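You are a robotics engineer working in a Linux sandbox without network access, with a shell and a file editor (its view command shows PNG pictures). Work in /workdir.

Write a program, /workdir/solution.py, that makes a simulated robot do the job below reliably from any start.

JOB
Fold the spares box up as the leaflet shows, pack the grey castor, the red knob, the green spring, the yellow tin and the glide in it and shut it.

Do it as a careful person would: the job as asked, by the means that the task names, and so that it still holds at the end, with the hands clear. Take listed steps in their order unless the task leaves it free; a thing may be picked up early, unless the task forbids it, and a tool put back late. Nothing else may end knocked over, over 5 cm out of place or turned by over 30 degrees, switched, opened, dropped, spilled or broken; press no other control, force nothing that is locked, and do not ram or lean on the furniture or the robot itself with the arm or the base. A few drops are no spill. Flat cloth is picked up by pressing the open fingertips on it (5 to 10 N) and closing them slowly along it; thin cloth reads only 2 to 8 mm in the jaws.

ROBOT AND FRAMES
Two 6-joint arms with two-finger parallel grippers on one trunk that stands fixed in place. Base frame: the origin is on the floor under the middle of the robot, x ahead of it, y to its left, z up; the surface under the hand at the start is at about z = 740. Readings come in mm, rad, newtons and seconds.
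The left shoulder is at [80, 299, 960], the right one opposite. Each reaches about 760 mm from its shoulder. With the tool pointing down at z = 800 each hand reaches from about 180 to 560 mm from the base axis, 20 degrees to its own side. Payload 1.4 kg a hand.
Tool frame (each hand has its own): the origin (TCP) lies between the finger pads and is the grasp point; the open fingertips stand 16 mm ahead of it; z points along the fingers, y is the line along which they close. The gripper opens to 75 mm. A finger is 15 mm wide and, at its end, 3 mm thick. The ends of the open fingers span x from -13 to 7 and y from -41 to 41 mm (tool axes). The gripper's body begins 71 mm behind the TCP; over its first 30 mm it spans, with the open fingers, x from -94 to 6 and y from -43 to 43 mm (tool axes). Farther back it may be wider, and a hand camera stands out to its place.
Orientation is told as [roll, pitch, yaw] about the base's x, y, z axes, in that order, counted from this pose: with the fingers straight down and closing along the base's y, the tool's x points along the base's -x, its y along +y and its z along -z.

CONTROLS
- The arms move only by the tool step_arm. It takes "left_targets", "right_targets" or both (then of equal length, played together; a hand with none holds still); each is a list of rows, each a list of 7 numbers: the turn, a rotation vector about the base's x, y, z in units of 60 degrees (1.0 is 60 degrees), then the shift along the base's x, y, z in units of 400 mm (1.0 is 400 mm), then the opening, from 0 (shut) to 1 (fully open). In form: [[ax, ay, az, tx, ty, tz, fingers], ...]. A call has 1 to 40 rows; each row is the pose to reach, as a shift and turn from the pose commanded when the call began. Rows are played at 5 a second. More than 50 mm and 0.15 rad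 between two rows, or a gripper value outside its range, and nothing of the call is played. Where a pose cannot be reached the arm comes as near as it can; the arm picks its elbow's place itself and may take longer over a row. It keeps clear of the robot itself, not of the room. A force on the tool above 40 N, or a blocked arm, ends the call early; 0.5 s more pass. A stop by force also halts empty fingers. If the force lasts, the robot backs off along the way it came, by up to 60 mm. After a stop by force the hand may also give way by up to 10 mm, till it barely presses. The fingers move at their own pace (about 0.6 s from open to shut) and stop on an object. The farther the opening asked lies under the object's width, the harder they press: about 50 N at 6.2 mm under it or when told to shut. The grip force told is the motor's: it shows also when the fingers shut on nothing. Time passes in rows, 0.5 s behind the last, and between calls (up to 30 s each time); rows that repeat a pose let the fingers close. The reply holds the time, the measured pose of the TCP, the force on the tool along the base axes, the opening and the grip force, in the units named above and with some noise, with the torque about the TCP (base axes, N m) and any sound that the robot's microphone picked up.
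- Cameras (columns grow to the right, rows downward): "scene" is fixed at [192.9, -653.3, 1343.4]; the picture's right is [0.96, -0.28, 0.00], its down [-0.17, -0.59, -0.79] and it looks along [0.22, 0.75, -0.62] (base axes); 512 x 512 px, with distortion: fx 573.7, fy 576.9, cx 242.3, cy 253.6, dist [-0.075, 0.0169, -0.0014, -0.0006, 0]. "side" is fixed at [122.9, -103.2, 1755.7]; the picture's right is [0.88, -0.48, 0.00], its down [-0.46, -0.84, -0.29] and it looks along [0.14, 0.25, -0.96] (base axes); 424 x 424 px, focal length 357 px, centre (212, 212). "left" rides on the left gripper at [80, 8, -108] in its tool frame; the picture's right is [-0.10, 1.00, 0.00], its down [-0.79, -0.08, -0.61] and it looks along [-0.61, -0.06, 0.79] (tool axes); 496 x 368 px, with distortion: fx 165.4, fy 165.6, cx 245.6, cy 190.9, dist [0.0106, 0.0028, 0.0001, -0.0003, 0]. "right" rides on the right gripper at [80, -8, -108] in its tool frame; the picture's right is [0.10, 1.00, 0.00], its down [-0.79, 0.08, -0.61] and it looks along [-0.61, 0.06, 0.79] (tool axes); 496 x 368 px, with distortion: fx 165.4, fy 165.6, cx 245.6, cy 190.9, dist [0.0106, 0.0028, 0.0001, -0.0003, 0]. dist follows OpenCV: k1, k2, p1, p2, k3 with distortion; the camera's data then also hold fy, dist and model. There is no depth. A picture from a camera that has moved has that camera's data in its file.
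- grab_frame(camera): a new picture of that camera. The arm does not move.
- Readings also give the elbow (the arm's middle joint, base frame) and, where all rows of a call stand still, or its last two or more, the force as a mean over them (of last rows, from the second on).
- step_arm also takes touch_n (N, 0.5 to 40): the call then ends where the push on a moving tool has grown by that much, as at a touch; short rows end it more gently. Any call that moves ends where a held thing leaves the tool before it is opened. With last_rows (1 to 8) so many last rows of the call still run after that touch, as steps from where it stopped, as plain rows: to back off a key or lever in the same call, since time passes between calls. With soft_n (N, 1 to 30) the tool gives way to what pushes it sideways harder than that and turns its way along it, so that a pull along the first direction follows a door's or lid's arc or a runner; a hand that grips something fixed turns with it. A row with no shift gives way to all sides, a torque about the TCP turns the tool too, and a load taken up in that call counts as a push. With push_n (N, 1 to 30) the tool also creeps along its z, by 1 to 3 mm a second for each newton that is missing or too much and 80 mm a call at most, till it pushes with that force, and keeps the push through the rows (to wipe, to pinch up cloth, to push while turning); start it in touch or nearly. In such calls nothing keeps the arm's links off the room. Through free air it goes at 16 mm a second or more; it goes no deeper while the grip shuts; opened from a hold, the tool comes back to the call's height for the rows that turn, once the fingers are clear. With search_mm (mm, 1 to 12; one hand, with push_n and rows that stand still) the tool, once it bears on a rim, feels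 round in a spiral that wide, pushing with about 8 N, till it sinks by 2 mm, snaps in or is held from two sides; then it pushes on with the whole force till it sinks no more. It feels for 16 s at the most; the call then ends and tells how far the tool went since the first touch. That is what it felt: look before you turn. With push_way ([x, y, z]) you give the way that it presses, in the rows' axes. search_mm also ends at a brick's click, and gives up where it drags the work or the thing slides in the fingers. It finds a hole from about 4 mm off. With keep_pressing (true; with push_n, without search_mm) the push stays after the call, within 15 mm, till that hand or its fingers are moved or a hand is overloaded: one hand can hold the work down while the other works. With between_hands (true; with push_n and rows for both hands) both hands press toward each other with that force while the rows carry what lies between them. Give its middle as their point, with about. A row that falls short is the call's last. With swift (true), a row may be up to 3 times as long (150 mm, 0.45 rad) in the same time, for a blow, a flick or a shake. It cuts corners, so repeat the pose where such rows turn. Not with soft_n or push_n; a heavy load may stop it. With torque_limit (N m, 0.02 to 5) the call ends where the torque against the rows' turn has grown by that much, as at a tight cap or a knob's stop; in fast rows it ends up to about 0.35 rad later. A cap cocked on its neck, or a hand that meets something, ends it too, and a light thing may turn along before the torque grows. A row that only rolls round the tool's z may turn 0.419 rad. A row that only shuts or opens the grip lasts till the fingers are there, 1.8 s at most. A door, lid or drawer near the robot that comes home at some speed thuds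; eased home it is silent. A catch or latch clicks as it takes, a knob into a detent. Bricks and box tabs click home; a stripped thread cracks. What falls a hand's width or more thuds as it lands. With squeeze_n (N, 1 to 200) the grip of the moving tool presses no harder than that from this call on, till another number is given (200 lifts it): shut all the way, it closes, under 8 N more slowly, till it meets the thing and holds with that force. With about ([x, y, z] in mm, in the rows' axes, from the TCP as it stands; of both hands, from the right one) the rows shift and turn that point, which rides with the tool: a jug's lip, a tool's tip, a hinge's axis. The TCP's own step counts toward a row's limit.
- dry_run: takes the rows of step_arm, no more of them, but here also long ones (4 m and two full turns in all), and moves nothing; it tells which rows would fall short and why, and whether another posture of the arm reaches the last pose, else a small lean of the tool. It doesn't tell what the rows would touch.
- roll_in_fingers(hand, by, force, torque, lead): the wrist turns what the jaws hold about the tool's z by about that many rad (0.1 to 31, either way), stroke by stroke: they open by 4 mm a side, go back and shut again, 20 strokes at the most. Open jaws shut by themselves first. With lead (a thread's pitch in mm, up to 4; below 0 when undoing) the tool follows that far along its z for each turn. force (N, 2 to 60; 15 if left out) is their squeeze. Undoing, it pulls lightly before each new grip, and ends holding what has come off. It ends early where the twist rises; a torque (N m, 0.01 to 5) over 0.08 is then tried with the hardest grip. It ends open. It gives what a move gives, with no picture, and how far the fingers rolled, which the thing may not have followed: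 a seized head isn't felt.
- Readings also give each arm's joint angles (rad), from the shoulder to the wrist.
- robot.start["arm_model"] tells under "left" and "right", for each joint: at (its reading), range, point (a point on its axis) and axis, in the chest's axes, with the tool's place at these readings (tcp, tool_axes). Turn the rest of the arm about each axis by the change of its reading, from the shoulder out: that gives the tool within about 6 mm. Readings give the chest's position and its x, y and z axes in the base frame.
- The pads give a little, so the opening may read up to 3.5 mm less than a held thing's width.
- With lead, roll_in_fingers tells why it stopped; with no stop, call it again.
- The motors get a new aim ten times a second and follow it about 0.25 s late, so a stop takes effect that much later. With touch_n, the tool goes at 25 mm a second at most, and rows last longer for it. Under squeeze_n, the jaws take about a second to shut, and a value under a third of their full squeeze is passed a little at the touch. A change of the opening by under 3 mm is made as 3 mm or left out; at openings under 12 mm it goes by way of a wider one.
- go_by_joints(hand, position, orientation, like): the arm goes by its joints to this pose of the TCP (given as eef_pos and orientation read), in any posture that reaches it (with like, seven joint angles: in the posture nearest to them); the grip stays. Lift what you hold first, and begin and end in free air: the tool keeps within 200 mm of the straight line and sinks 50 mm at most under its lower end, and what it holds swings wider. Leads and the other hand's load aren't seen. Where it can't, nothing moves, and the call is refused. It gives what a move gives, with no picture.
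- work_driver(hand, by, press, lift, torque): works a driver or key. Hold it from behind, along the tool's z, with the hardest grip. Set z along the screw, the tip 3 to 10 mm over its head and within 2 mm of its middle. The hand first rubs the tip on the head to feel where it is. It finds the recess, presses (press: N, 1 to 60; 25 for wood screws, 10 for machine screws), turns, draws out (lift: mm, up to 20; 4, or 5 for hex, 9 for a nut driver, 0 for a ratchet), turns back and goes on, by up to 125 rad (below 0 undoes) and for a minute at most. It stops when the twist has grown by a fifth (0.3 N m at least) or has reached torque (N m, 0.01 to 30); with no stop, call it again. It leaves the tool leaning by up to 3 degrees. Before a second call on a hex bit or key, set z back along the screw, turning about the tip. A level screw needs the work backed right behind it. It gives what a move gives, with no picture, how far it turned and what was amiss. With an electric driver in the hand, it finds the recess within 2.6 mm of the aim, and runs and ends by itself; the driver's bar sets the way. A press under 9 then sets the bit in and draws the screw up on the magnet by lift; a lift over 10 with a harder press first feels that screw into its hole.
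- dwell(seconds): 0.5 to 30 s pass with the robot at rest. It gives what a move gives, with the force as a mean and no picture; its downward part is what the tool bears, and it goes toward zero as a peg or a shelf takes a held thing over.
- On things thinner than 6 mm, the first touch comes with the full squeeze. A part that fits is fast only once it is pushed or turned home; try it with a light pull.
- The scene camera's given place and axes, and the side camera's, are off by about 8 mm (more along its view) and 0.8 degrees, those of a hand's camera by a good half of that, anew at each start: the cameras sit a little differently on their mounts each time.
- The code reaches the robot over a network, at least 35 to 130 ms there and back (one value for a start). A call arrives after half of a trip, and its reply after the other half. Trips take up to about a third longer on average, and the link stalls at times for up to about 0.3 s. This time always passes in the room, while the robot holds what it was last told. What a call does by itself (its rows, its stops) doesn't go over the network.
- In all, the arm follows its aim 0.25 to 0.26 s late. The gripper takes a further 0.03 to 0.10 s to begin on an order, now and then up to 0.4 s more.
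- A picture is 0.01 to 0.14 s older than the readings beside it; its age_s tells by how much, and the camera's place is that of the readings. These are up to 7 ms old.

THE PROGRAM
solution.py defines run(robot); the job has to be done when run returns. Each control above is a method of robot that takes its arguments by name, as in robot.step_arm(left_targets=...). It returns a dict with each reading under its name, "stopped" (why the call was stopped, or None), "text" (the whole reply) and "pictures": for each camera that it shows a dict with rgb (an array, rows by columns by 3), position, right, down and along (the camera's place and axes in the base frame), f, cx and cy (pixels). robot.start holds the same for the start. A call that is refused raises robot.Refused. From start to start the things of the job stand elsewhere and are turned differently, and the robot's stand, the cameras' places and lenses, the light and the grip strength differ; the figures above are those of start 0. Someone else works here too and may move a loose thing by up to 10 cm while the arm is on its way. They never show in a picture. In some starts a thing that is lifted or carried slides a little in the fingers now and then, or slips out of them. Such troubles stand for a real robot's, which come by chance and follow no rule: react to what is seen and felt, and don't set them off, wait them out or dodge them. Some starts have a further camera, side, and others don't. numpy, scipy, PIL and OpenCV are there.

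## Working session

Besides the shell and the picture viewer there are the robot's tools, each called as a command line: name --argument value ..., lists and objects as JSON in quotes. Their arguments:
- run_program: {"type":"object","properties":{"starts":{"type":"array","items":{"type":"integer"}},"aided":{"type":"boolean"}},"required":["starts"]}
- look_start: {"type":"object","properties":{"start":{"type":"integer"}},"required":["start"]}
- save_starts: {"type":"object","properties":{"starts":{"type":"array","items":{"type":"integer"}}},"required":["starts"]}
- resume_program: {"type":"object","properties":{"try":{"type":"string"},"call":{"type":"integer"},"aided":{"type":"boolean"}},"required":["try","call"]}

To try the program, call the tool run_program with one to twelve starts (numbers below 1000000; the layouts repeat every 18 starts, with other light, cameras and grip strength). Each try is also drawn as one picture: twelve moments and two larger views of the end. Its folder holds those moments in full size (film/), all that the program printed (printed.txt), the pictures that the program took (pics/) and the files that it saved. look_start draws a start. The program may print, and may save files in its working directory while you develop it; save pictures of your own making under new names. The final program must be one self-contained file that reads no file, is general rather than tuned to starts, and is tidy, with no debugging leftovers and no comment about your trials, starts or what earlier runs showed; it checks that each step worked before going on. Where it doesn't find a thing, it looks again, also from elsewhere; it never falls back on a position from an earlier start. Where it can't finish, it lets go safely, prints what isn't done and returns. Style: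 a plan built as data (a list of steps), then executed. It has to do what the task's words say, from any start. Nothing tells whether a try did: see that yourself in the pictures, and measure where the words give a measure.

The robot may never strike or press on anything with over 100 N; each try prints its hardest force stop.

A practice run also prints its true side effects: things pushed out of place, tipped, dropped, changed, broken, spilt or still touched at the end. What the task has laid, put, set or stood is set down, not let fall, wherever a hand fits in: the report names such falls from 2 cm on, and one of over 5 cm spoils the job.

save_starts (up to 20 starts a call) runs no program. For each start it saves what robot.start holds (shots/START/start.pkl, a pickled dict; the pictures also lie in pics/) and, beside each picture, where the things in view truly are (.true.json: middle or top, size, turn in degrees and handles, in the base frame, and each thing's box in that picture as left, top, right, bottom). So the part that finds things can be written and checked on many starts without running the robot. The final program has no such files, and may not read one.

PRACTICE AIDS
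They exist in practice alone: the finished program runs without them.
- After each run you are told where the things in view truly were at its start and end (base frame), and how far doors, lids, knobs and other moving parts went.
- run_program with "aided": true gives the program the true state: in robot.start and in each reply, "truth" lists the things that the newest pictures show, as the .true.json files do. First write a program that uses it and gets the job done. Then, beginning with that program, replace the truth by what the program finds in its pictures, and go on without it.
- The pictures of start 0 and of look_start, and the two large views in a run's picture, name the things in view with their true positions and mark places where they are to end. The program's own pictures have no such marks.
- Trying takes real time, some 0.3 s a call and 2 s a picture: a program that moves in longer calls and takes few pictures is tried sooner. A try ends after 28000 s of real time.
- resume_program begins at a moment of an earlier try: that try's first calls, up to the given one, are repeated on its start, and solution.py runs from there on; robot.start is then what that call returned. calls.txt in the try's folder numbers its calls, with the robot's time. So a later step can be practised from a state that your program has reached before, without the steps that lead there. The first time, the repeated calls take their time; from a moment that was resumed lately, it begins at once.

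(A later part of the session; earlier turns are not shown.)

```bash
cd /workdir; cat src/c_sight.py
```

```text
from b_arm import *
# ---------------------------------------------------------------- seeing the card

MOUNT = {'left': rigid(turn([-0.4967, -0.5469, 1.6024]), [79.8, 7.7, -107.7]),
         'right': rigid(turn([-0.5342, -0.4843, 1.4156]), [79.8, -7.7, -107.7])}
OPEN_TIPS = np.array([[6, -40, 16.5], [6, 40, 16.5]])


class Lens:
    """A picture with its camera model."""

    def __init__(self, picture, gains, arm):
        self.arm, self.bent, self.hidden = arm, None, None
        self.image = (picture['rgb'] * gains).astype(np.float32)
        self.size = np.array(self.image.shape[1::-1])
        self.focal = np.array([picture['f'], picture.get('fy', picture['f'])])
        self.centre = np.array([picture['cx'], picture['cy']])
        self.dist = np.array(picture.get('dist', np.zeros(5)), float)
        U, _, V = np.linalg.svd(np.c_[picture['right'], picture['down'], picture['along']])
        self.pose = rigid(U @ V, picture['position'])

    def warp(self, n):
        x, y = n[..., 0], n[..., 1]
        r = np.minimum(x * x + y * y, 6.0)
        k1, k2, p1, p2, k3 = self.dist
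        gain = 1 + r * (k1 + r * (k2 + r * k3))
        return np.stack([x * gain + 2 * p1 * x * y + p2 * (r + 2 * x * x),
                         y * gain + p1 * (r + 2 * y * y) + 2 * p2 * x * y], -1)

    def pixels(self, points):
        return self.warp(points[..., :2] / np.maximum(points[..., 2:], 1.0)) * self.focal + self.centre

    def rays(self, pixels):
        n = warped = (np.asarray(pixels, float) - self.centre) / self.focal
        for _ in range(5):
            n = n + warped - self.warp(n)
        return vec(n[..., 0], n[..., 1], 1)

    def shows(self, points, border=6):
        pixels = self.pixels(points)
        inside = (pixels > border).all(-1) & (pixels < self.size - 1 - border).all(-1)
        return (points[..., 2] > 25) & inside & (sample(self.hidden, pixels) < 0.01)

    def hide(self, centres, radii, solid):
        """Mark the part of the picture that these spheres and this convex solid cover."""
        pixels = np.stack(np.meshgrid(*[np.arange(1.5, n, 4) for n in self.size]), -1)
        rays, centres = self.rays(pixels).reshape(-1, 3), apply(inverse(self.pose), centres)
        distance = np.linalg.norm(centres, axis=1)
        radii, apart = radii + 2 + 0.03 * distance, distance > radii + 32
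        covered = rays @ centres[apart].T > np.outer(np.linalg.norm(rays, axis=1), np.sqrt((distance ** 2 - radii ** 2)[apart]))
        covered = covered.any(1) | (hit(moved(solid, inverse(self.pose)), rays) < np.inf)
        self.hidden = cv2.resize(np.float32(covered.reshape(pixels.shape[:2])), tuple(self.size))


def white_balance(picture):
    """Gains that take out a hand camera's colour cast, judged by the gripper's grey body."""
    grey = picture['rgb'][290:360, 200:300].mean((0, 1))
    return np.array([1.035, 1.02, 0.965]) * grey.mean() / grey


def sample(image, pixels):
    flat = pixels.astype(np.float32).reshape(len(pixels), -1, 2)
    values = cv2.remap(image, flat[..., 0], flat[..., 1], cv2.INTER_LINEAR, borderMode=cv2.BORDER_REPLICATE)
    return values.reshape(pixels.shape[:-1] + image.shape[2:])


def warmth(rgb):
    return (rgb[..., 0] - rgb[..., 2]) / (rgb[..., 0] + rgb[..., 2] + 10)


def hit(planes, rays):
    """Depth at which rays from the origin enter a convex solid."""
    slope = planes[:, :3] @ rays.T
    t = planes[:, 3:] / np.where(abs(slope) < 1e-9, 1e-9, slope)
    enter, leave = np.where(slope < 0, t, -np.inf).max(0), np.where(slope >= 0, t, np.inf).min(0)
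    return np.where((enter < leave) & (enter > 0), enter, np.inf)


def cast(frames, rays):
    """Depth of the first panel on each ray; frames map the panels to the camera."""
    return np.min([hit(moved(PANELS[name].planes, T), rays) for name, T in frames.items()], 0)


EDGE_POINTS = np.vstack([panel.edge_points for panel in PANELS.values()])
EDGE_OWNER = np.repeat(np.arange(len(PANELS)), [len(panel.edge_points) for panel in PANELS.values()])


def edge_points(frames, index=slice(None), ahead=0.0):
    T = np.array(list(frames.values()))[EDGE_OWNER[index]]
    return apply(T, EDGE_POINTS[index, :3] + ahead * EDGE_POINTS[index, 3:])


def silhouette(lens, frames, every=1):
    """The edge points on the card's outline in a picture: their numbers, pixels and outward normals."""
    points = edge_points(frames)
    pixels = lens.pixels(points)
    along = lens.pixels(edge_points(frames, ahead=1.0)) - pixels
    length = np.hypot(*along.T)
    index = np.flatnonzero(lens.shows(points) & (length * points[:, 2] / lens.focal[0] > 0.25))[::every]
    pixels, normals = pixels[index], along[index, ::-1] * [1, -1] / length[index, None]
    card = np.array([cast(frames, lens.rays(pixels + normals * k)) < np.inf for k in (-5, -2.5, -0.15, 0.15, 2.5, 5)])
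    outward, inward = card[:3].all(0) & ~card[3:].any(0), card[3:].all(0) & ~card[:3].any(0)
    normals[inward] *= -1
    keep = outward | inward
    return index[keep], pixels[keep], normals[keep]


def find_edges(image, pixels, normals, span):
    """How far along each normal the card ends against the table, and whether it was seen to."""
    span = span[:, None]
    reach = np.ceil(span.max())
    k = np.arange(-reach - 3, reach + 4.0)
    lines = pixels[:, None] + normals[:, None] * k[:, None]
    colour = np.mean([sample(image, lines + normals[:, None, ::-1] * [-j, j]) for j in (-1.2, 0, 1.2)], 0)
    u = colour[..., 0] - colour[..., 2]
    fall = (u[:, :-4] + 1.5 * u[:, 1:-3] - 1.5 * u[:, 3:-1] - u[:, 4:]) / 2.5
    inner, outer, here, k = colour[:, :-6], colour[:, 6:], fall[:, 1:-1], k[3:-3]
    good = ((here >= fall[:, :-2]) & (here > fall[:, 2:]) & (here > 12) & (abs(k) <= span) & (warmth(inner) > 0.09)
            & (warmth(outer) < np.minimum(warmth(inner) - 0.12, 0.08)))
    score = good * np.minimum(here, 45) * np.exp(-0.7 * (k / span) ** 2)
    best = score.argmax(1)
    a, b, c = (fall[np.arange(len(pixels)), best + j] for j in range(3))
    return k[best] + np.clip(0.5 * (a - c) / np.minimum(a - 2 * b + c, -1e-6), -0.5, 0.5), score.max(1) > 0


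def find_fingertip(grey, pixel, r=14):
    """The pixel of the dark fingertip near this one, if it stands against an even background."""
    u, v = pixel.astype(int)
    patch = grey[v - r:v + r + 8, u - r:u + r + 1]
    light, dark = np.median(patch[:r // 2]), np.percentile(patch[-8:], 15)
    if light < 1.5 * dark + 10:
        return None
    count, labels = cv2.connectedComponents((patch < (light + dark) / 2).astype(np.uint8))
    finger = (labels == np.bincount(labels[-1], minlength=count)[1:].argmax() + 1).astype(np.uint8)
    top = np.flatnonzero(finger.any(1))[0]
    near = cv2.dilate(finger, np.ones((5, 5)))
    ring = (cv2.dilate(near, np.ones((5, 5))) > near)[:top + 8]
    core = cv2.erode(finger, np.ones((3, 3)))[top + 4:top + 9] > 0
    if not 4 < top < len(patch) - 9 or not core.any():
        return None
    around = patch[:top + 8][ring]
    light = np.median(around)
    if around.std() > 0.08 * light:
        return None
    cover = np.clip((light - patch) / (light - np.median(patch[top + 4:top + 9][core])), 0, 1) * near
    widths = cover.sum(1)
    row = np.interp(2.0, np.maximum.accumulate(widths[:top + 6]), np.arange(top + 6))
    middles = cover @ np.arange(2 * r + 1) / np.maximum(widths, 1e-6)
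    return np.array([u - r + np.interp(row + np.arange(2, 6), np.arange(len(patch)), middles).mean(), v - r + row])


def slopes(function, x, index):
    """Jacobian of a function with respect to some entries of x."""
    value = function(x)
    J = np.zeros((len(value), len(x)))
    for i in index:
        J[:, i] = (function(x + 1e-5 * (np.arange(len(x)) == i)) - value) / 1e-5
    return J


class Belief:
    """Kalman filter for the box's place, its creases, both arms' calibration and one picture's jitter."""

    PLACE = np.arange(3)
    FOLDS = np.arange(3, 3 + len(CREASES))
    ARM = {'left': FOLDS[-1] + 1 + np.arange(18), 'right': FOLDS[-1] + 19 + np.arange(18)}
    JITTER = FOLDS[-1] + 37 + np.arange(6)

    def __init__(self):
        self.x = np.zeros(self.JITTER[-1] + 1)
        self.P = np.eye(len(self.x)) * 0.2 ** 2
        for index in self.ARM.values():
            self.expect(index, [0, -0.011, 0.012] + [0] * 11 + [-2, 0, -0.014, 0],
                        [0.01, 0.012, 0.015, 0.035, 0.03, 0.05, 4, 4, 5] + [0.008] * 3 + [5, 5, 5, 0.008, 0.008, 0.003])

    def box(self, x=None):
        return flat_pose(*(self.x if x is None else x)[self.PLACE])

    def folds(self, x=None):
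        return dict(zip(CREASES, (self.x if x is None else x)[self.FOLDS]))

    def expect(self, index, value, deviation):
        self.x[index] = value
        self.P[index, :] = self.P[:, index] = 0
        self.P[index, index] = np.square(deviation)

    def expect_folds(self, folds, deviation):
        self.expect(self.FOLDS[[CREASES.index(name) for name in folds]], list(folds.values()), deviation)

    def loosen(self, mm):
        """Allow for the box having been nudged, and its bent creases with it."""
        bent = self.FOLDS[abs(self.x[self.FOLDS]) > 3]
        self.P[self.PLACE, self.PLACE] += np.square([mm, mm, mm / 120])
        self.P[bent, bent] = np.maximum(self.P[bent, bent], min(0.4 * mm, 4) ** 2)

    def camera(self, lens, x):
        arm, calibration = lens.arm, x[self.ARM[lens.arm.name]]
        return arm.pose(calibration, lens.bent) @ MOUNT[arm.name] @ nudge(calibration[6:12]) @ nudge(x[self.JITTER])

    def see_fingertips(self, lens):
        index = self.ARM[lens.arm.name][6:12]
        for tip in OPEN_TIPS:
            def pixel(x):
                return lens.pixels(apply(inverse(MOUNT[lens.arm.name] @ nudge(x[index])), tip))

            seen = find_fingertip(lens.image.mean(2), pixel(0 * self.x))
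            if seen is None:
                continue
            J, error = slopes(pixel, self.x, index), seen - pixel(self.x)
            S = J @ self.P @ J.T + 0.25 * np.eye(2)
            if error @ np.linalg.solve(S, error) < 14:
                gain = self.P @ J.T @ np.linalg.inv(S)
                self.x, self.P = self.x + gain @ error, self.P - gain @ S @ gain.T

    def see_card(self, lens):
        """Fit the card's outline to a picture; returns the share of it that was found, and the camera's pose."""
        self.expect(self.JITTER, 0, [0.7] * 3 + [0.002] * 3)
        x, C, W, share = self.x.copy(), self.P, np.linalg.inv(self.P), 0.8

        def view(x):
            return inverse(self.camera(lens, x)) @ self.box(x)

        for round_ in range(7):
            V, frames = view(x), panel_frames(self.folds(x))
            index, pixels, normals = silhouette(lens, {name: V @ T for name, T in frames.items()})
            if len(index) < 8:
                break

            def across(V, points):
                return np.sum(lens.pixels(apply(V, points)) * normals, 1)

            points = edge_points(frames, index)
            J = (slopes(lambda x: across(view(x), points), x, np.r_[self.PLACE, self.ARM[lens.arm.name], self.JITTER])
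                 + slopes(lambda x: across(V, edge_points(panel_frames(self.folds(x)), index)), x, self.FOLDS))
            doubt = np.maximum(np.sum(J @ self.P * J, 1) * 0.36 ** round_, np.sum(J @ C * J, 1))
            span = np.clip(2.5 * np.sqrt(doubt), 3, 28)
            offset, found = find_edges(lens.image, pixels, normals, span)
            J, offset, span, change = J[found], offset[found], span[found], np.zeros(len(x))
            for k in (2, 3, 5):
                scale = np.maximum(span / k, 0.6)
                weight = 0.2 / scale ** 2 / (1 + ((offset - J @ change) / scale) ** 2) ** 1.5
                H = W + J.T @ (J * weight[:, None])
                change = np.linalg.solve(H, J.T @ (weight * offset) - W @ (x - self.x))
            x, C = x + change, np.linalg.inv(H)
            tolerance = np.maximum(1.2, 1.8 * lens.focal[0] / apply(V, points[found])[:, 2])
            share = (np.sum(abs(offset - J @ change) < tolerance) + 8) / (len(index) + 10)
        self.x, self.P, pose = x, (C + C.T) / 2, self.camera(lens, x)
        self.x[self.JITTER] = 0
        return share, pose

    def fitted(self, lenses):
        """A copy fitted to these pictures, loosened first if that helps: the share found, the copy, the cameras' poses."""
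        fits = []
        for slack in (0, 8):
            belief = copy.deepcopy(self)
            belief.loosen(slack)
            shares, poses = zip(*map(belief.see_card, lenses))
            fits.append(((np.mean(shares) + min(shares)) / 2 - slack / 120, belief, poses))
            if fits[-1][0] > 0.75:
                break
        return max(fits, key=lambda fit: fit[0])
```

```bash
cd /workdir; cat src/e_find.py
```

```text
from d_plan import *
# ---------------------------------------------------------------- finding things on the table

CELL = 2.0
TABLE_TOP = np.stack(np.meshgrid(np.arange(80, 860, CELL), np.arange(-640, 640, CELL), indexing='ij'), -1)
PAD = np.array([-1, 0, 7.0])
TABLE_GREY, CARD_BROWN = (1, 1, 1), (1.2, 0.98, 0.74)
LEAFLET_HALF, LEAFLET_LEAN = 210, rad(30)
LEAFLET = np.array([[-np.cos(LEAFLET_LEAN), 0, np.sin(LEAFLET_LEAN), 0], [1, 0, 0, 200], [0, 0, 1, 270],
                    [0, 1, 0, LEAFLET_HALF], [0, -1, 0, LEAFLET_HALF]])


def square(half, cell):
    return np.stack(np.meshgrid(*[np.arange(-(half // cell), half // cell + 1) * cell] * 2, indexing='ij'), -1)


def plan_view(lens, places, height):
    """The picture as it falls on these places of a level plane over the table, and how well each is seen."""
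    points = apply(inverse(lens.pose), vec(places[..., 0], places[..., 1], TABLE + height))
    return sample(lens.image, lens.pixels(points)), lens.shows(points, 2) * (300 / np.linalg.norm(points, axis=-1)) ** 6


def overview(lenses, height):
    """The table from above, put together from several pictures, and where it was seen."""
    views = [plan_view(lens, TABLE_TOP, height) for lens in lenses]
    total = sum(weight for _, weight in views)
    return np.float32(sum(rgb * weight[..., None] for rgb, weight in views) / (total[..., None] + 1e-12)), total > 0


def paint(canvas, cell, points, eye, height, colour):
    """Fill the outline of a convex body as it falls, seen from `eye`, on a plan view centred on the origin."""
    fallen = eye + (points - eye) * (eye[2] - height) / np.maximum(eye[2] - points[:, 2:], 20)
    cv2.fillConvexPoly(canvas, cv2.convexHull(np.int32(8 * (fallen[:, 1::-1] / cell + len(canvas) // 2))), colour, shift=3)


def best_match(pairs, turns):
    """Where, and how turned, patterns gather most from their views of the table: the share and (x, y, turn)."""
    best = -np.inf, None
    for angle in turns:
        score = 0
        for evidence, pattern in pairs:
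            M = cv2.getRotationMatrix2D((len(pattern) // 2,) * 2, np.degrees(angle), 1)
            score += cv2.filter2D(np.float32(evidence[::2, ::2]), -1, cv2.warpAffine(pattern, M, pattern.shape),
                                  borderType=cv2.BORDER_CONSTANT) / abs(pattern).sum() / len(pairs)
        if score.max() > best[0]:
            best = score.max(), np.r_[TABLE_TOP[::2, ::2].reshape(-1, 2)[score.argmax()], angle]
    return best


def card_evidence(rgb, seen):
    return np.clip((0.12 - abs(warmth(rgb) - 0.25)) / 0.04, -1, 1) * (seen > 0)


def card_mask(eye, folds, cell):
    """Where the card falls on the table, seen from a point in the box frame."""
    card = np.zeros((2 * int(380 // cell) + 1,) * 2, np.float32)
    for name, frame in panel_frames(folds).items():
        paint(card, cell, apply(frame, vec(*PANELS[name].corners.T, 0)), eye, 2, 1)
    return card


def card_pattern(eye, folds):
    """The card (1) and the table round it (-1)."""
    card = card_mask(eye, folds, 2 * CELL)
    return 2 * card - cv2.dilate(card, np.ones((15, 15)))


def find_leaflet(lenses):
    """The pose of the middle of the leaflet's foot, a bright edge of known length, or None."""
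    rgb, seen = overview(lenses, 0)
    light = cv2.blur(rgb[..., 1] + rgb[..., 2] / 2, (3, 3))
    step = np.roll(light, -2, 0) / (np.roll(light, 2, 0) + 1)
    evidence = np.clip((step - 1.15) / 0.2, 0, 1) * np.roll(seen & (warmth(rgb) < 0.14), 3, 0)
    x, y = np.moveaxis(abs(square(LEAFLET_HALF + 60, 2 * CELL)), -1, 0)
    share, found = best_match([(evidence, np.float32((x < 1) * np.where(y < LEAFLET_HALF, 1, -1)))], rad(np.arange(-40, 41)))
    return flat_pose(*found) if share > 0.4 else None


def rings(*sizes):
    """Points of level circles, each given by its radius and height."""
    angles = rad(np.arange(0, 360, 18))
    return np.vstack([vec(r * np.cos(angles), r * np.sin(angles), z) for r, z in sizes])


def rod(radius, start, stop, y, z):
    return rings((radius, start), (radius, stop))[:, ::-1] + [0, y, z]


def tones(rgb):
    """Brightness and two hues, on scales where shade only adds a constant."""
    r, g, b = np.moveaxis(np.log(rgb + 0.06), -1, 0)
    return np.float32(np.stack([(r + g + b) / 3, 1.5 * (r - g), g - b], -1))


def detail(view):
    """The fine pattern of a view in tones, with the hues stressed."""
    return (view - cv2.blur(view, (13, 13))) * np.float32([1, 3, 3])


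@dataclass
class Spare:
    """A part to be packed: its coloured convex pieces, painted in this order, and where it lies."""
    pieces: list
    balls: list               # (x, y, radius) of upright cylinders that hold it
    grip_height: float
    width: float
    period: float = 0.0       # the turn in degrees after which it looks the same; 0 if it is round
    grips: tuple = ()         # the hand's yaws on it that give a good hold, if it is not round
    pose: np.ndarray = None
    relayed: bool = False     # whether it was brought nearer for packing

    def __post_init__(self):
        self.grips = (*self.grips, *np.add(self.grips, 180))
        self.balls = np.array(self.balls, float)
        self.top = max(points[:, 2].max() for points, _ in self.pieces)

    def grasp(self, yaw, lean):
        return place(spin(2, rad(yaw)) @ hand(0, lean), self.grip_height * UP, PAD)

    def distance(self, points):
        x, y, z = beyond(points, moved(np.eye(3, 4), self.pose))
        beside = np.min([np.sqrt((x - a) ** 2 + (y - b) ** 2) - radius for a, b, radius in self.balls], 0)
        return np.sqrt(np.maximum(beside, 0) ** 2 + np.maximum(z - self.top, 0) ** 2)

    def match(self, lens, near, reach, floor=0.0, cell=1.25):
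        """How well, and at which pose, the part fits a picture within `reach` of a place."""
        places = near + square(reach + 55, cell)
        rgb, seen = plan_view(lens, places, floor + 20)
        if not seen.any():
            return 0.0, None
        ground = np.median(rgb[seen > 0], 0)
        view = tones(np.where(seen[..., None] > 0, rgb, ground) / ground[1])
        eye, fits = lens.pose[:3, 3] - [*near, TABLE + floor], []
        for yaw in rad(np.arange(0, self.period, 10) if self.period else [0]):
            canvas = np.zeros(square(55, cell).shape[:2] + (3,), np.float32)
            for points, colour in self.pieces:
                paint(canvas, cell, points @ spin(2, yaw).T, eye, 20, colour)
            body = canvas[..., 0] > 0
            canvas[~body] = CARD_BROWN if floor else TABLE_GREY
            mask = cv2.dilate(np.uint8(body), cv2.getStructuringElement(cv2.MORPH_ELLIPSE, (int(16 / cell) | 1,) * 2))
            model, n = cv2.blur(tones(canvas), (3, 3)), len(canvas)
            score = cv2.matchTemplate(view, model, cv2.TM_CCOEFF_NORMED, mask=mask)
            score[~(abs(score) <= 1)] = 0
            i, j = np.unravel_index(score.argmax(), score.shape)
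            fine = cv2.matchTemplate(detail(view[i:i + n, j:j + n]), detail(model), cv2.TM_CCOEFF_NORMED).item()
            fits.append((score[i, j] + 2 * fine, score[i, j], shift(0, 0, floor) @ flat_pose(*places[i + n // 2, j + n // 2], yaw)))
        return max(fits, key=lambda fit: fit[0])[1:]


def make_spares():
    dark, metal, hood = (0.36, 0.36, 0.38), (1.15, 1.1, 0.95), rings((22.5, 8), (22.5, 25))
    castor = [(rings((20.5, 0), (20.5, 15)), (0.85, 0.85, 0.88)), (rings((17, 15), (17, 25)), (0.15, 0.15, 0.16)),
              (hood[hood[:, 0] > -3], (0.28, 0.28, 0.29)), (rod(6.5, 0, 25, 14, 23), (0.28, 0.28, 0.29)),
              (rod(4, 32, 46, 14, 23), (1.6, 1.55, 1.4)), (rings((19.7, 27), (19.7, 38)), (1.25, 1.25, 1.3)),
              (rings((14.6, 38)), (0.28, 0.28, 0.29))]
    return {'grey castor': Spare(castor, [(0, 1, 22), (24, 15.5, 8), (43, 15.5, 7)], 18, 44, 360, (-20, 0, 20, 40, 60)),
            'red knob': Spare([(rings((21.5, 0), (21.5, 32)), (1.4, 0.38, 0.33))], [(0, 0, 22)], 16, 43),
            'green spring': Spare([(rod(13.5, -18, 18, 0, 13.5), (0.3, 0.66, 0.34))], [(-7, 0, 16), (7, 0, 16)], 13, 27, 180, (-20, 0, 20)),
            'yellow tin': Spare([(rings((23.5, 0), (23.5, 22)), (1.45, 1.1, 0.3))], [(0, 0, 24)], 12, 47),
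            'glide': Spare([(rings((21, 0), (21, 6), (8, 17)), dark), (rings((5, 18), (5, 40)), metal)], [(0, 0, 21)], 30, 10)}


def blobs(lenses, count=14):
    """The places on the table that stand out most, in colour or darkness, from all that lies round them."""
    rgb, seen = overview(lenses, 20)
    view = tones(rgb / np.median(rgb[seen]))
    middle = cv2.blur(view, (13, 13))
    around = [np.roll(middle, np.int32(np.round(22 * vec(np.cos(a), np.sin(a), 0)[:2])), (0, 1)) for a in rad(np.arange(0, 360, 30))]
    contrast = np.percentile(np.linalg.norm(middle - around, axis=-1), 20, axis=0) * cv2.erode(np.uint8(seen), np.ones((15, 15)))
    peaks = contrast * (contrast == cv2.dilate(contrast, np.ones((21, 21))))
    return TABLE_TOP.reshape(-1, 2)[np.argsort(-peaks.ravel())[:count]]


def best_lens(lenses, near):
    return max(lenses, key=lambda lens: np.percentile(plan_view(lens, near + square(35, 7), 20)[1], 5))


class Finder(Hands):
    """Looking at the table."""

    FIRST_VIEWS = [((295, 300, 930), 0, 0), ((400, 200, 1020), -10, 14), ((380, 170, 960), -65, 0)]
    MORE_VIEWS = [((430, 370, 990), 0, 20), ((270, 430, 930), 45, 0), ((310, 130, 960), -20, 0)]
    CLOSE_VIEWS = [((350, 150, 880), 0, 0), ((320, 170, 840), -50, 0), ((340, 180, 825), 10, 20)]

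    def views(self, views):
        """Pictures by both hands; a view is the left fingertips' place, yaw and lean, mirrored for the right."""
        lenses = []
        for point, yaw, lean in views:
            goals = {arm: place(hand(yaw * arm.side, lean), np.multiply(point, [1, arm.side, 1])) for arm in self.arms}
            ready = [arm for arm in self.arms if self.margins(self.shapes(arm, arm.joints(goals[arm]), OPEN)).min() > 0.8]
            for arm in 2 * sorted(ready, key=lambda arm: arm.side * arm.plan[1, 3]):
                if gap(arm.plan, goals[arm])[0] > 15 or arm.opening < OPEN:
                    self.travel(arm, goals[arm], OPEN).wait(2)
                    self.play()
            lenses += map(self.picture, ready)
        return lenses

    def place_leaflet(self):
        """Find the leaflet in the first pictures, with the cameras as they are now calibrated."""
        for lens in self.first_lenses:
            lens.pose = self.belief.camera(lens, self.belief.x)
        leaflet = find_leaflet(self.first_lenses)
        self.obstacles = [] if leaflet is None else [moved(LEAFLET, leaflet)]

    def find_blank(self, lenses):
        flat = card_pattern(1e4 * UP, {})
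        share, found = best_match([(card_evidence(*overview(lenses, 2)), flat)], rad(np.arange(-180, 180, 4)))
        self.belief.expect(Belief.PLACE, found, [15, 15, 0.06])
        self.belief.expect_folds(dict.fromkeys(CREASES, 0), 0.3)
        return share > 0.35 and self.fit(lenses)

    def find_spares(self, lenses, names):
        """Give each of these spares the place where it fits best; returns those that were not found."""
        fits = []
        for near in blobs(lenses):
            if all(solid_distance(vec(*near, TABLE + 10), planes) > 0 for planes in self.obstacles):
                lens, floor = best_lens(lenses, near), 2 * HALF * self.on_card(near)
                fits += [(*spare.match(lens, near, 16, floor), name) for name, spare in self.spares.items()]
        found = {}
        for score, pose, name in sorted(fits, key=lambda fit: -fit[0]):
            if score > 0.6 and name not in found and all(gap(pose, other)[0] > 25 for other in found.values()):
                found[name] = pose
        for name in set(names) & set(found):
            self.spares[name].pose = found[name]
        return [name for name in names if name not in found]

    def on_card(self, point):
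        local = apply(inverse(self.belief.box()), vec(*point, TABLE))
        return any(card_distance(local, name, frame) < 2 and frame[2, 2] > 0.9
                   for name, frame in panel_frames(self.belief.folds()).items())

    def survey(self):
        """Find the blank, the leaflet and the spares, and calibrate both arms on the blank's outline."""
        self.spares, self.obstacles, lenses = make_spares(), [], self.views(self.FIRST_VIEWS)
        if not self.find_blank(lenses):
            lenses += self.views(self.MORE_VIEWS)
            if not self.find_blank(lenses):
                raise Trouble('the blank was not found')
        outline = apply(self.belief.box(), edge_points(panel_frames({})))
        self.first_edge, self.middle = outline[:, 0].min(), outline[:, 1].mean()
        self.first_lenses = lenses
        self.place_leaflet()
        for lens in self.views(self.CLOSE_VIEWS):
            self.fit([lens])
        self.place_leaflet()
        self.seek(list(self.spares), lenses)

    def seek(self, names, lenses):
        if self.find_spares(lenses, names):
            more = self.views(self.MORE_VIEWS)
            self.fit(more)
            if missing := self.find_spares(lenses + more, names):
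                raise Trouble('not found: ' + ', '.join(missing))

    def likeliest(self, lenses, guesses):
        """Of these guesses at some creases and the present belief, the one that best explains where card is seen."""
        box, places, folds = self.belief.box(), square(380, CELL), self.belief.folds()
        places = apply(box, vec(places[..., 0], places[..., 1], 0))[..., :2]
        guesses = [{name: folds[name] for name in guesses[0]}, *guesses]
        scores = 15.0 * (np.arange(len(guesses)) == 0)
        for lens in lenses:
            evidence = card_evidence(*plan_view(lens, places, 2))
            eye = apply(inverse(box), lens.pose[:3, 3])
            scores += [np.sum(evidence * card_mask(eye, folds | guess, CELL)) for guess in guesses]
        return guesses[scores.argmax()]

    def telling_views(self, arm, creases):
        """Poses of a hand, first those from which the card's outline tells most about these creases."""
        box, folds = self.belief.box(), self.belief.folds()
        x, y, z, yaw = grid(range(-160, 161, 80), range(-160, 321, 80), (120, 190), range(-135, 181, 45)).T
        poses = box @ place(hand(yaw), vec(x, y, z))
        poses = poses[(joint_room(arm.joints(poses)) > 0.15) & (poses[:, 1, 3] * arm.side > -120)]
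        poses = poses[self.clearances(arm, arm.joints(poses), 0).min(1) > 2.5]
        frames, lens, worth = panel_frames(folds), self.sights[arm], []
        points = np.array([edge_points(panel_frames(folds | bent)) for bent in ({}, *[{c: folds[c] + 1} for c in creases])])
        for pose in poses:
            V = inverse(pose @ MOUNT[arm.name]) @ box
            index, pixels, normals = silhouette(lens, {name: V @ T for name, T in frames.items()}, 3)
            motion = np.sum((lens.pixels(apply(V, points[1:, index])) - pixels) * normals, -1)
            worth.append(np.log(len(index) + 1) + np.sum(np.log(abs(motion).sum(1) + 0.5) / np.arange(1, len(creases) + 1)))
        return poses[np.argsort(worth)[::-1]]

    def view_box(self, creases):
        """A telling picture by each hand, while the other keeps out of the way."""
        lenses = []
        for arm in sorted(self.arms, key=lambda arm: arm.side * arm.plan[1, 3]):
            self.park(self.other(arm))
            for pose in self.telling_views(arm, creases)[:1]:
                self.travel(arm, pose, 0).wait(2)
                self.play()
                lenses.append(self.picture(arm))
        return lenses

    def inspect(self, doubts=()):
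        """Look at the box with both hands: where it lies now, and which guess of each list of doubts holds."""
        prior = self.belief
        for least in (0.6, 0.45):
            lenses = self.view_box([name for guesses in doubts for name in guesses[0]]) if least > 0.5 else self.views(self.FIRST_VIEWS)
            fits = []
            for lost in (False, True):
                self.belief = copy.deepcopy(prior)
                if lost:
                    self.find_box(lenses)
                for guesses in doubts * min(len(doubts), 2):
                    self.belief.expect_folds(self.likeliest(lenses, guesses), 4)
                fits.append(self.belief.fitted(lenses))
                if fits[-1][0] > 0.75:
                    break
            self.belief = prior
            if self.adopt(lenses, *max(fits, key=lambda fit: fit[0]), least):
                return
        raise Trouble('the box does not look as it should')

    def find_box(self, lenses):
        for spread in (40, 8):
            to_box = inverse(self.belief.box())
            pairs = [(card_evidence(*plan_view(lens, TABLE_TOP, 2)),
                      card_pattern(apply(to_box, lens.pose[:3, 3]), self.belief.folds())) for lens in lenses]
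            _, found = best_match(pairs, self.belief.x[2] + rad(np.linspace(-spread, spread, 17)))
            self.belief.expect(Belief.PLACE, found, [7, 7, 0.04])
```

```bash
cd /workdir; cat src/e_move.py
```

```text
from e_find import *
# ---------------------------------------------------------------- holding, sliding and carrying

SHUT = np.vstack([FINGER, FINGER * [1, -1, 1, 1]])
FLOOR = 2 * HALF
INSIDE = np.array([[-80, -52], [80, 63]])  # the part of the floor that wings and flap leave free
LAYOUTS = [{'grey castor': (-33 * s, 22, 70 + 50 * s), 'red knob': (0, -28, 0), 'green spring': (55 * s, -28, 0),
            'yellow tin': (37 * s, 34, 0), 'glide': (-55 * s, -27, 0)} for s in (1, -1)]  # x, y and turn of each in the box
LEANS = (-10, 5, 20, 32, 44)
HANDY = np.array([405, -15])               # where the arms get at all sides of the box


def stands_out(R, direction, depth=12):
    """How far the last `depth` mm of the shut fingers stand out from their tip in this direction."""
    near = SHUT[SHUT[:, 2] > TIP[2] - depth]
    way = times(np.swapaxes(R, -1, -2), direction)
    return np.max(way @ (near[:, :3] - TIP).T + near[:, 3], -1)


def clear(move, offset, **more):
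    """A waypoint beside another, with no push."""
    return replace(move, pose=rigid(p=offset) @ move.pose, force=np.zeros(3), torque=np.zeros(3), **more)


def stations(way, step):
    """Places (x, y, yaw) of the box along a way, about `step` apart."""
    legs = [np.linspace(a, b, int(np.linalg.norm((b - a) * [1, 1, 250]) / step) + 2)[1:] for a, b in zip(way, way[1:])]
    return np.vstack([way[0], *legs])


class Mover(Finder):
    """Strokes that hold the card down, slide it, and carry the spares."""

    handled = None

    def lying(self):
        """The panels that lie on the table, or nearly."""
        return tuple(name for name, T in panel_frames(self.belief.folds()).items() if T[2, 2] > 0.9)

    def holding(self, xs, ys, best, on_wall=False, leans=(-28, 0, 28), way=(), folds={}):
        """Shut fingers press the card down at one of these places, if they can near `best`, and lead it along `way`."""
        touches = (*FRONT, *FRONT_EARS, 'lid', 'flap') if on_wall else self.lying()

        def moves(arm, options):
            x, y, yaw, lean_x, lean_y = options.T
            R, box = hand(yaw, lean_x, lean_y), self.belief.box()
            low = FLOOR + WALL * on_wall + stands_out(R, -UP)
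            over = [Move(box @ place(R, vec(x, y, low + z)), step=20, folds=folds, touches=touches * (z < 20))
                    for z in (70, 12, 0)]
            down, press = replace(over[2], force=-11 * UP, step=3, pause=1), arm.firmest(over[2].pose)
            cost = np.hypot(lean_x, lean_y) / 80 + on_wall * np.cos(rad(yaw)) ** 2 / 2
            if len(way):
                return [*over[:2], replace(down, cost=cost),
                        *[replace(down, pose=flat_pose(*to) @ inverse(box) @ down.pose, box=flat_pose(*to)) for to in way[1:]]]
            return [*over[:2], down, replace(over[2], force=vec(0, 0, -press), cost=cost + (19 - press) / 5)]

        def mismatch(options, work):
            return np.hypot(*(options[:, :2] - best(work)).T) / 80

        options, frames = grid(xs, ys, range(-135, 181, 45), (-20, 0, 20), leans), panel_frames(self.belief.folds())
        off_card = np.min([card_distance(options[:, :3] * [1, 1, 0], name, frames[name]) for name in self.lying()], 0)
        return Stroke(options[(off_card < 2) | on_wall], moves, mismatch)

    def chosen(self, stroke, hold=None, arms=None):
        choice = self.choose(stroke, hold, arms)[1]
        if choice is None:
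            raise NoRoom('no room for the hands')
        return choice

    def begin(self, stroke, hold=None):
        """Choose a stroke, take hold, look from its first pose; returns the arm, its moves and the holder."""
        arm, option, held = self.chosen(stroke, hold)
        holder = self.other(arm) if hold else None
        if holder:
            first = hold.moves(holder, held)[0]
            self.travel(holder, first.pose, 0).wait(1)
            self.play()
            self.look(holder)
            *down, press = hold.moves(holder, held)
            self.follow(holder, down)
            self.play()
            self.note('hold', holder)
            holder.go(holder.pose(), press.push())
            self.play()
            self.belief.loosen(4)
        else:
            self.park(self.other(arm))
        first = stroke.moves(arm, option)[0]
        self.travel(arm, first.pose, first.opening).wait(1)
        self.play()
        self.look(arm)
        return arm, stroke.moves(arm, option), holder

    def end(self, holder, slack=4):
        if holder:
            holder.rise(18)
            self.play()
        self.belief.loosen(slack)

    def pinch(self, names, options, height, folds={}):
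        """Poses in the box frame with the pads on both faces of a panel, the tips this far from its crease.

        An option is the panel's number among the names, the place along its crease, the hand's flip and its lean.
        """
        number, along, flip, lean = options
        frames = panel_frames(self.belief.folds() | folds)
        F = np.array([frames[name] @ crease_frame(name) for name in names])[np.int32(number)] @ rigid(spin(1, np.pi / 2))
        return F @ place(spin(0, rad(lean)) @ hand(90 * flip), vec(0, along, height))

    def dragging(self, way):
        """A standing side wall is pinched at its top and the box is led along a way of places (x, y, yaw)."""
        standing = [name for name in SIDES if 65 < self.belief.folds()[name] < 105]

        def moves(arm, options):
            def move(box, height, opening=3, **more):
                return Move(box @ self.pinch(standing, options.T, WALL - 20 + height), opening, touches=standing, box=box,
                            grip=3 * (opening == 3), **more)

            start, *places = [self.belief.box(), *[flat_pose(*to) for to in way[1:]]]
            return [move(start, 60, 36, cost=abs(options.T[1]) / 100 + abs(options.T[3]) / 60), move(start, 0, 36, step=12),
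                    move(start, 0, pause=3), move(start, 3), *[move(to, 3, step=10) for to in places],
                    move(places[-1], 0, pause=2), move(places[-1], 0, 24, pause=2), move(places[-1], 70, 24, pause=1)]

        return Stroke(grid(range(len(standing)), (-35, 0, 35), (-1, 1), (-30, -15, 0, 15, 30)), moves) if standing else None

    def shift_box(self, way):
        """Drag the box along a way by a wall, or if none can be held, slide it under the fingertips."""
        stroke = self.dragging(way)
        if stroke is None or self.choose(stroke)[1] is None:
            return self.slide(way)
        arm, moves, _ = self.begin(stroke)
        self.follow(arm, moves[1:3])
        self.play()
        if arm.width < 1.0:
            raise Trouble('the side wall is not in the fingers')
        self.follow(arm, moves[3:-2])
        self.belief.expect(Belief.PLACE, way[-1], [7, 7, 0.05])
        self.play()
        self.note('*dragged', arm)
        self.follow(arm, moves[-2:])
        self.play()
        self.look(arm)

    def slide(self, way):
        """Both hands press on the card, far apart, and lead it along a way of places (x, y, yaw)."""
        front = self.holding((-35, 0, 35), (-105, -35), None, way=way)
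        lid = self.holding((-35, 0, 35), (170, 215), lambda work: (0, 215), way=way)
        arm, option, held = self.chosen(front, lid)
        strokes = {arm: (front, option), self.other(arm): (lid, held)}
        for arm, (stroke, option) in strokes.items():
            self.travel(arm, stroke.moves(arm, option)[0].pose, 0).wait(1)
            self.play()
        for arm in strokes:
            self.look(arm)
        for arm, (stroke, option) in strokes.items():
            self.follow(arm, stroke.moves(arm, option)[:3])
        self.play()
        grips = {arm: inverse(self.belief.box()) @ arm.pose() for arm in strokes}
        pulls = {arm: np.zeros(2) for arm in strokes}
        for station in [*stations([self.belief.x[Belief.PLACE], *way[1:]], 10)[1:], *[way[-1]] * 3]:
            for arm, grip in grips.items():
                arm.go(flat_pose(*station) @ grip, [*pulls[arm], -11]).wait(1)
            self.level()
            self.play()
            for arm, pull in pulls.items():
                pulls[arm] = capped(pull + 0.55 * arm.force_for(arm.lag() * [1, 1, 0])[:2], 13)
                self.note('slide', arm)
        for arm in strokes:
            arm.go(arm.pose(), -9 * UP).rise(18)
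        self.play()
        self.belief.expect(Belief.PLACE, way[-1], [10, 10, 0.05])
        self.inspect()

    def card_points(self, places):
        """Points round the card's panels with the box at each of these places."""
        return apply(flat_pose(*np.transpose(places))[:, None], edge_points(panel_frames(self.belief.folds()))[::5])

    def way_to(self, goal):
        """A way for the box that keeps it off the leaflet and the shelf, or None."""
        start = self.belief.x[Belief.PLACE]
        nearer = [min(start[0], goal[0]) - back for back in (0, 25)]
        for via in [[], *[[np.r_[x, start[1:]]] for x in nearer], *[[np.r_[x, start[1:]], np.r_[x, goal[1:]]] for x in nearer]]:
            points = self.card_points(stations([start, *via, goal], 12))
            room = np.min([solid_distance(points, planes).min(1) for planes in [SHELF - [0, 0, 0, -4], *self.obstacles]], 0)
            if room[-1] > 14 and room.min() > min(room[0] - 0.5, 12):
                return [start, *via, goal]
        return None

    def near_card(self, way, wanted=30):
        """The spares on the table that the card would come close to on this way, or leave less room than wanted."""
        points = self.card_points(stations(way, 15))
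        room = np.r_[np.full(len(points) - 1, 16), wanted]
        return [name for name, spare in self.spares.items()
                if name not in self.packed and (spare.distance(points).min(1) < room).any()]

    def effort(self, strokes, goal, without=()):
        """What the strokes would cost with the box at this place and these spares out of the way."""
        trial = copy.copy(self)
        trial.belief, trial.spares = copy.deepcopy(self.belief), {k: v for k, v in self.spares.items() if k not in without}
        trial.belief.x[Belief.PLACE] = goal
        return strokes(trial) + max(self.first_edge + 50 - goal[0], 0) / 20  # the base stays where table was seen

    def make_room(self, strokes, easy):
        """Slide the box, and set spares aside, unless the strokes (a function that rates them) are easy as things lie."""
        for _ in range(3):
            cost = self.effort(strokes, self.belief.x[Belief.PLACE]) - 0.6
            if cost < easy:
                return
            self.place_leaflet()
            cost, way, blocking = self.better_place(strokes, cost, easy)
            if way is None:
                return
            for name in blocking:
                self.set_aside(name, way, self.spares[name].pose[:3, 3])
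            if len(way) > 1:
                self.shift_box([self.belief.x[Belief.PLACE], *way[1:]])
            easy = max(easy, cost) + 0.3

    def pick(self, names, strokes, easy):
        """The first of these panels whose strokes are easy as things lie, or else the easiest, with room made for it."""
        costs = {}
        for name in names:
            costs[name] = self.effort(functools.partial(strokes, name=name), self.belief.x[Belief.PLACE])
            if costs[name] - 0.6 < easy:
                return name
        name = min(costs, key=costs.get)
        self.make_room(functools.partial(strokes, name=name), easy)
        return name

    def better_place(self, strokes, cost, easy):
        """What the strokes cost at a better place for the box, the way there, and the spares that are in that way."""
        here, best, tried = self.belief.x[Belief.PLACE], (cost, None, ()), 0
        straight = np.pi * np.round(here[2] / np.pi)
        goals = grid(range(325, 446, 20), HANDY[1] + np.arange(-120, 121, 40), straight + rad([-22, -14, -7, 0, 7, 14, 22]))
        odd = (np.linalg.norm((goals - [*HANDY, straight]) / [50, 150, 0.6], axis=1)
               + np.linalg.norm((goals - here) / [500, 500, 2], axis=1))
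        ways = itertools.islice(filter(None, map(self.way_to, goals[np.argsort(odd)])), 24)
        for way, wanted in itertools.chain([([here], 30)], zip(ways, itertools.cycle([30] * 7 + [100])), [([here], 100)]):
            blocking = self.near_card(way, wanted)
            if len(way) == 1 and not blocking:
                continue
            cost, tried = self.effort(strokes, way[-1], blocking) + 0.2 * len(blocking), tried + 1
            if cost < best[0]:
                best = cost, way, blocking
            if best[0] < easy + tried / 12:
                break
        return best

    def taking(self, name):
        """A spare is gripped from above and lifted; an option is the hand's yaw on it and its lean."""
        spare = self.spares[name]

        def moves(arm, options):
            yaw, lean = options.T
            wide = min(spare.width + 36, OPEN)

            def move(height, opening, **more):
                return Move(shift(0, 0, height) @ spare.pose @ spare.grasp(yaw, lean), opening, touches=(name,), **more)

            cost = abs(lean - 10) / 50 + np.minimum(abs(np.sin(rad(yaw))) * 2, 0.8) * bool(spare.period)
            return [move(70, OPEN, cost=cost), move(40, wide, pause=1), move(0, wide, step=8, pause=1),
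                    move(0, spare.width, grip=OPEN, pause=5), move(60, spare.width, grip=OPEN, step=15)]

        return Stroke(grid(spare.grips or range(0, 360, 20), LEANS), moves)

    def setting(self, name, goals, costs):
        """A spare is set down; an option is the grasp and the number of one of these poses."""
        spare = self.spares[name]

        def moves(arm, options):
            yaw, lean, goal = options.T

            def move(height, free=0, **more):
                pose = shift(0, 0, height) @ goals[np.int32(goal)] @ spare.grasp(yaw, lean)
                return Move(pose, spare.width + free, grip=OPEN * (free == 0), touches=(name,), **more)

            return [move(75, cost=costs[np.int32(goal)]), move(12, step=12), move(0, force=-1.5 * UP, step=3, pause=2),
                    move(0, 9, pause=3), move(70, 9, step=12)]

        return Stroke(grid(spare.grips or [0], LEANS, range(len(goals))), moves)

    def plan_carry(self, name, taking, setting, slack):
        """The arm and grasp with which a spare is taken and set down most easily, and the ways to set it down then.

        To do both with one grasp may cost `slack` more than to do each in the easiest way.
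        """
        best, choice, apart = np.inf, None, np.full(2, np.inf)
        for arm in self.arms:
            (takes, costs, _), (sets, set_costs, _) = (self.rate(arm, s.moves(arm, s.options)) for s in (taking, setting))
            apart = np.minimum(apart, [costs.min(initial=np.inf), set_costs.min(initial=np.inf)])
            for grasp, cost in zip(taking.options[takes], costs):
                same = (setting.options[sets, :2] == grasp * [bool(self.spares[name].period), 1]).all(1)
                if same.any() and cost + set_costs[same].min() < best:
                    best, choice = cost + set_costs[same].min(), (arm, grasp, replace(setting, options=setting.options[sets[same]]))
        if choice is None or best > apart.sum() + slack:
            raise NoRoom(f'no hand can carry the {name} there')
        return choice

    def sight(self, arm, name):
        """Look for a spare where it should be; says how far off it is."""
        spare, lens, self.handled = self.spares[name], self.picture(arm), name
        self.fit([lens])
        for reach in (20, 120):
            score, pose = spare.match(lens, spare.pose[:2, 3], reach, spare.pose[2, 3] - TABLE)
            others = [other.pose for other in self.spares.values() if other is not spare and other.pose is not None]
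            if score > 0.66 and all(gap(pose, other)[0] > 22 for other in others):
                if spare.period:
                    turns = [pose @ rigid(spin(2, a)) for a in rad(np.arange(0, 360, spare.period))]
                    pose = min(turns, key=lambda turned: gap(turned, spare.pose)[1])
                (distance, angle), spare.pose, self.handled = gap(pose, spare.pose), pose, None
                return distance + 20 * angle
        raise Trouble(f'the {name} is not where it was')

    def carry(self, name, goals, costs, slack=np.inf):
        """Pick a spare up and set it down at the best of these poses."""
        spare, taking = self.spares[name], self.taking(name)
        for tolerance in (9, 9, 12, 16, 20):
            arm, grasp, setting = self.plan_carry(name, taking, self.setting(name, goals, costs), slack)
            self.park(self.other(arm))
            self.travel(arm, taking.moves(arm, grasp)[0].pose, OPEN).wait(2)
            self.play()
            if self.sight(arm, name) > tolerance:
                continue
            self.follow(arm, taking.moves(arm, grasp)[1:2])
            self.play()
            if self.sight(arm, name) < tolerance:
                break
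        else:
            raise Trouble(f'the {name} does not stay where it is seen')
        self.handled, (_, above, down, grip, lift) = name, taking.moves(arm, grasp)
        self.follow(arm, [above, down])
        self.play()
        self.note('down', arm)
        if arm.lag()[2] < -9:
            raise Trouble(f'the fingers do not get down beside the {name}')
        self.bear(arm, name, [grip], squeeze_n=30)
        arm.load, arm.bulk = down, 26.0
        self.bear(arm, name, [lift])
        option = self.chosen(setting, arms=[arm])[1]
        self.travel(arm, setting.moves(arm, option)[0].pose).wait(2)
        self.bear(arm, name, [])
        self.fit([self.picture(arm)])
        moves = setting.moves(arm, option)
        self.bear(arm, name, moves[:3])
        self.note('*set', arm)
        if arm.lag()[2] < -14:
            raise Trouble(f'the {name} does not get down')
        spare.pose = rigid(p=-arm.lag() * [1, 1, 0]) @ goals[int(option[2])]
        arm.load, arm.bulk = None, 0.0
        self.follow(arm, moves[3:])
        self.play(squeeze_n=UNLIMITED)
        self.handled = None
        return arm

    def bear(self, arm, name, moves, **options):
        self.follow(arm, moves)
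        self.play(**options)
        self.check_load(arm, name)

    def check_load(self, arm, name):
        if not -8 < arm.width - self.spares[name].width < 14:
            raise Trouble(f'the {name} is not in the fingers')

    def set_aside(self, name, way, near):
        """Carry a spare to a free place near this point that is well clear of the box's way."""
        spare, last = self.spares[name], way[-1]
        places = np.array([*stations(way, 15), [*HANDY, np.pi * np.round(last[2] / np.pi)]])
        before_front = apply(flat_pose(*places[-2:].T), [0, -235, 0])
        card = np.vstack([self.card_points(places).reshape(-1, 3)[::3], before_front])
        spots = grid(np.arange(max(self.first_edge + 20, 240), 570, 20), self.middle + np.arange(-520, 521, 20), [TABLE + 10])
        room = [np.linalg.norm(spots[:, None] - card, axis=-1).min(1) - 15,
                *[solid_distance(spots, planes) - 30 for planes in self.obstacles],
                *[other.distance(spots) for other in self.spares.values() if other is not spare]]
        cost = np.linalg.norm(spots - near, axis=1) / 150 + np.exp((65 - np.min(room, 0)) / 12)
        best = np.argsort(cost)[:8]
        x, y, yaw = np.r_[tuple(np.c_[spots[best, :2], np.full(len(best), a)] for a in rad(np.arange(0, 360, 45)))].T
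        self.sight(self.carry(name, flat_pose(x, y, yaw), np.tile(cost[best], 8)), name)

    def places_in_box(self, name, reach, step):
        """Poses for a spare within reach of its slot in either layout, and how much is wrong with each."""
        spare, box, poses, costs = self.spares[name], self.belief.box(), [], []
        shifts = np.arange(-reach, reach + 1, step)
        offsets = grid(shifts, shifts, (-15, 0, 15) if spare.period and reach < 20 else range(0, 360, 30))
        for layout in LAYOUTS:
            x, y, yaw = (layout[name] + offsets).T
            pose = box @ rigid(spin(2, rad(yaw)), vec(x, y, FLOOR))
            centres, radii = apply(pose[:, None], spare.balls * [1, 1, 0]), spare.balls[:, 2]
            local = apply(inverse(box), centres)[..., :2]
            room = [np.minimum(local - INSIDE[0], INSIDE[1] - local).min(-1) + 6,
                    *[self.spares[other].distance(centres) for other in self.packed]]
            astray = sum(np.linalg.norm(self.spares[other].pose[:2, 3] - apply(box, vec(*layout[other][:2], 0))[:2])
                         for other in self.packed)
            poses.append(pose)
            costs.append(np.hypot(*offsets.T[:2]) / 12 + np.exp((4 - (np.min(room, 0) - radii).min(1)) / 2) + astray / 30
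                         + bool(spare.period) * 20 * np.sin(np.pi * offsets[:, 2] / 360) ** 2)
        poses, costs = np.vstack(poses), np.hstack(costs)
        best = np.argsort(costs)[:min(np.sum(costs < costs.min() + 2 + reach / 8), 200 if spare.period else 900)]
        return poses[best], costs[best]

    def pack(self, name):
        """Set a spare down in its slot, by way of a handier place if that helps, or else wherever it fits."""
        spare = self.spares[name]
        for reach, step, slack in ((5, 5, 1.2), (5, 5, 1.2), (15, 5, np.inf), (120, 8, np.inf)):
            try:
                self.carry(name, *self.places_in_box(name, reach, step), slack)
                return self.packed.append(name)
            except NoRoom:
                if self.handled or reach > 15:
                    raise
            if not spare.relayed:
                spare.relayed = True
                self.set_aside(name, [self.belief.x[Belief.PLACE]], vec(self.belief.x[0], spare.pose[1, 3], TABLE))

    def in_box(self, name):
        spare = self.spares[name]
        centres = apply(inverse(self.belief.box()) @ spare.pose, spare.balls * [1, 1, 0])[:, :2]
        return (np.minimum(centres - INSIDE[0], INSIDE[1] + [0, 10] - centres).min(1) - spare.balls[:, 2]).min() > -6
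```

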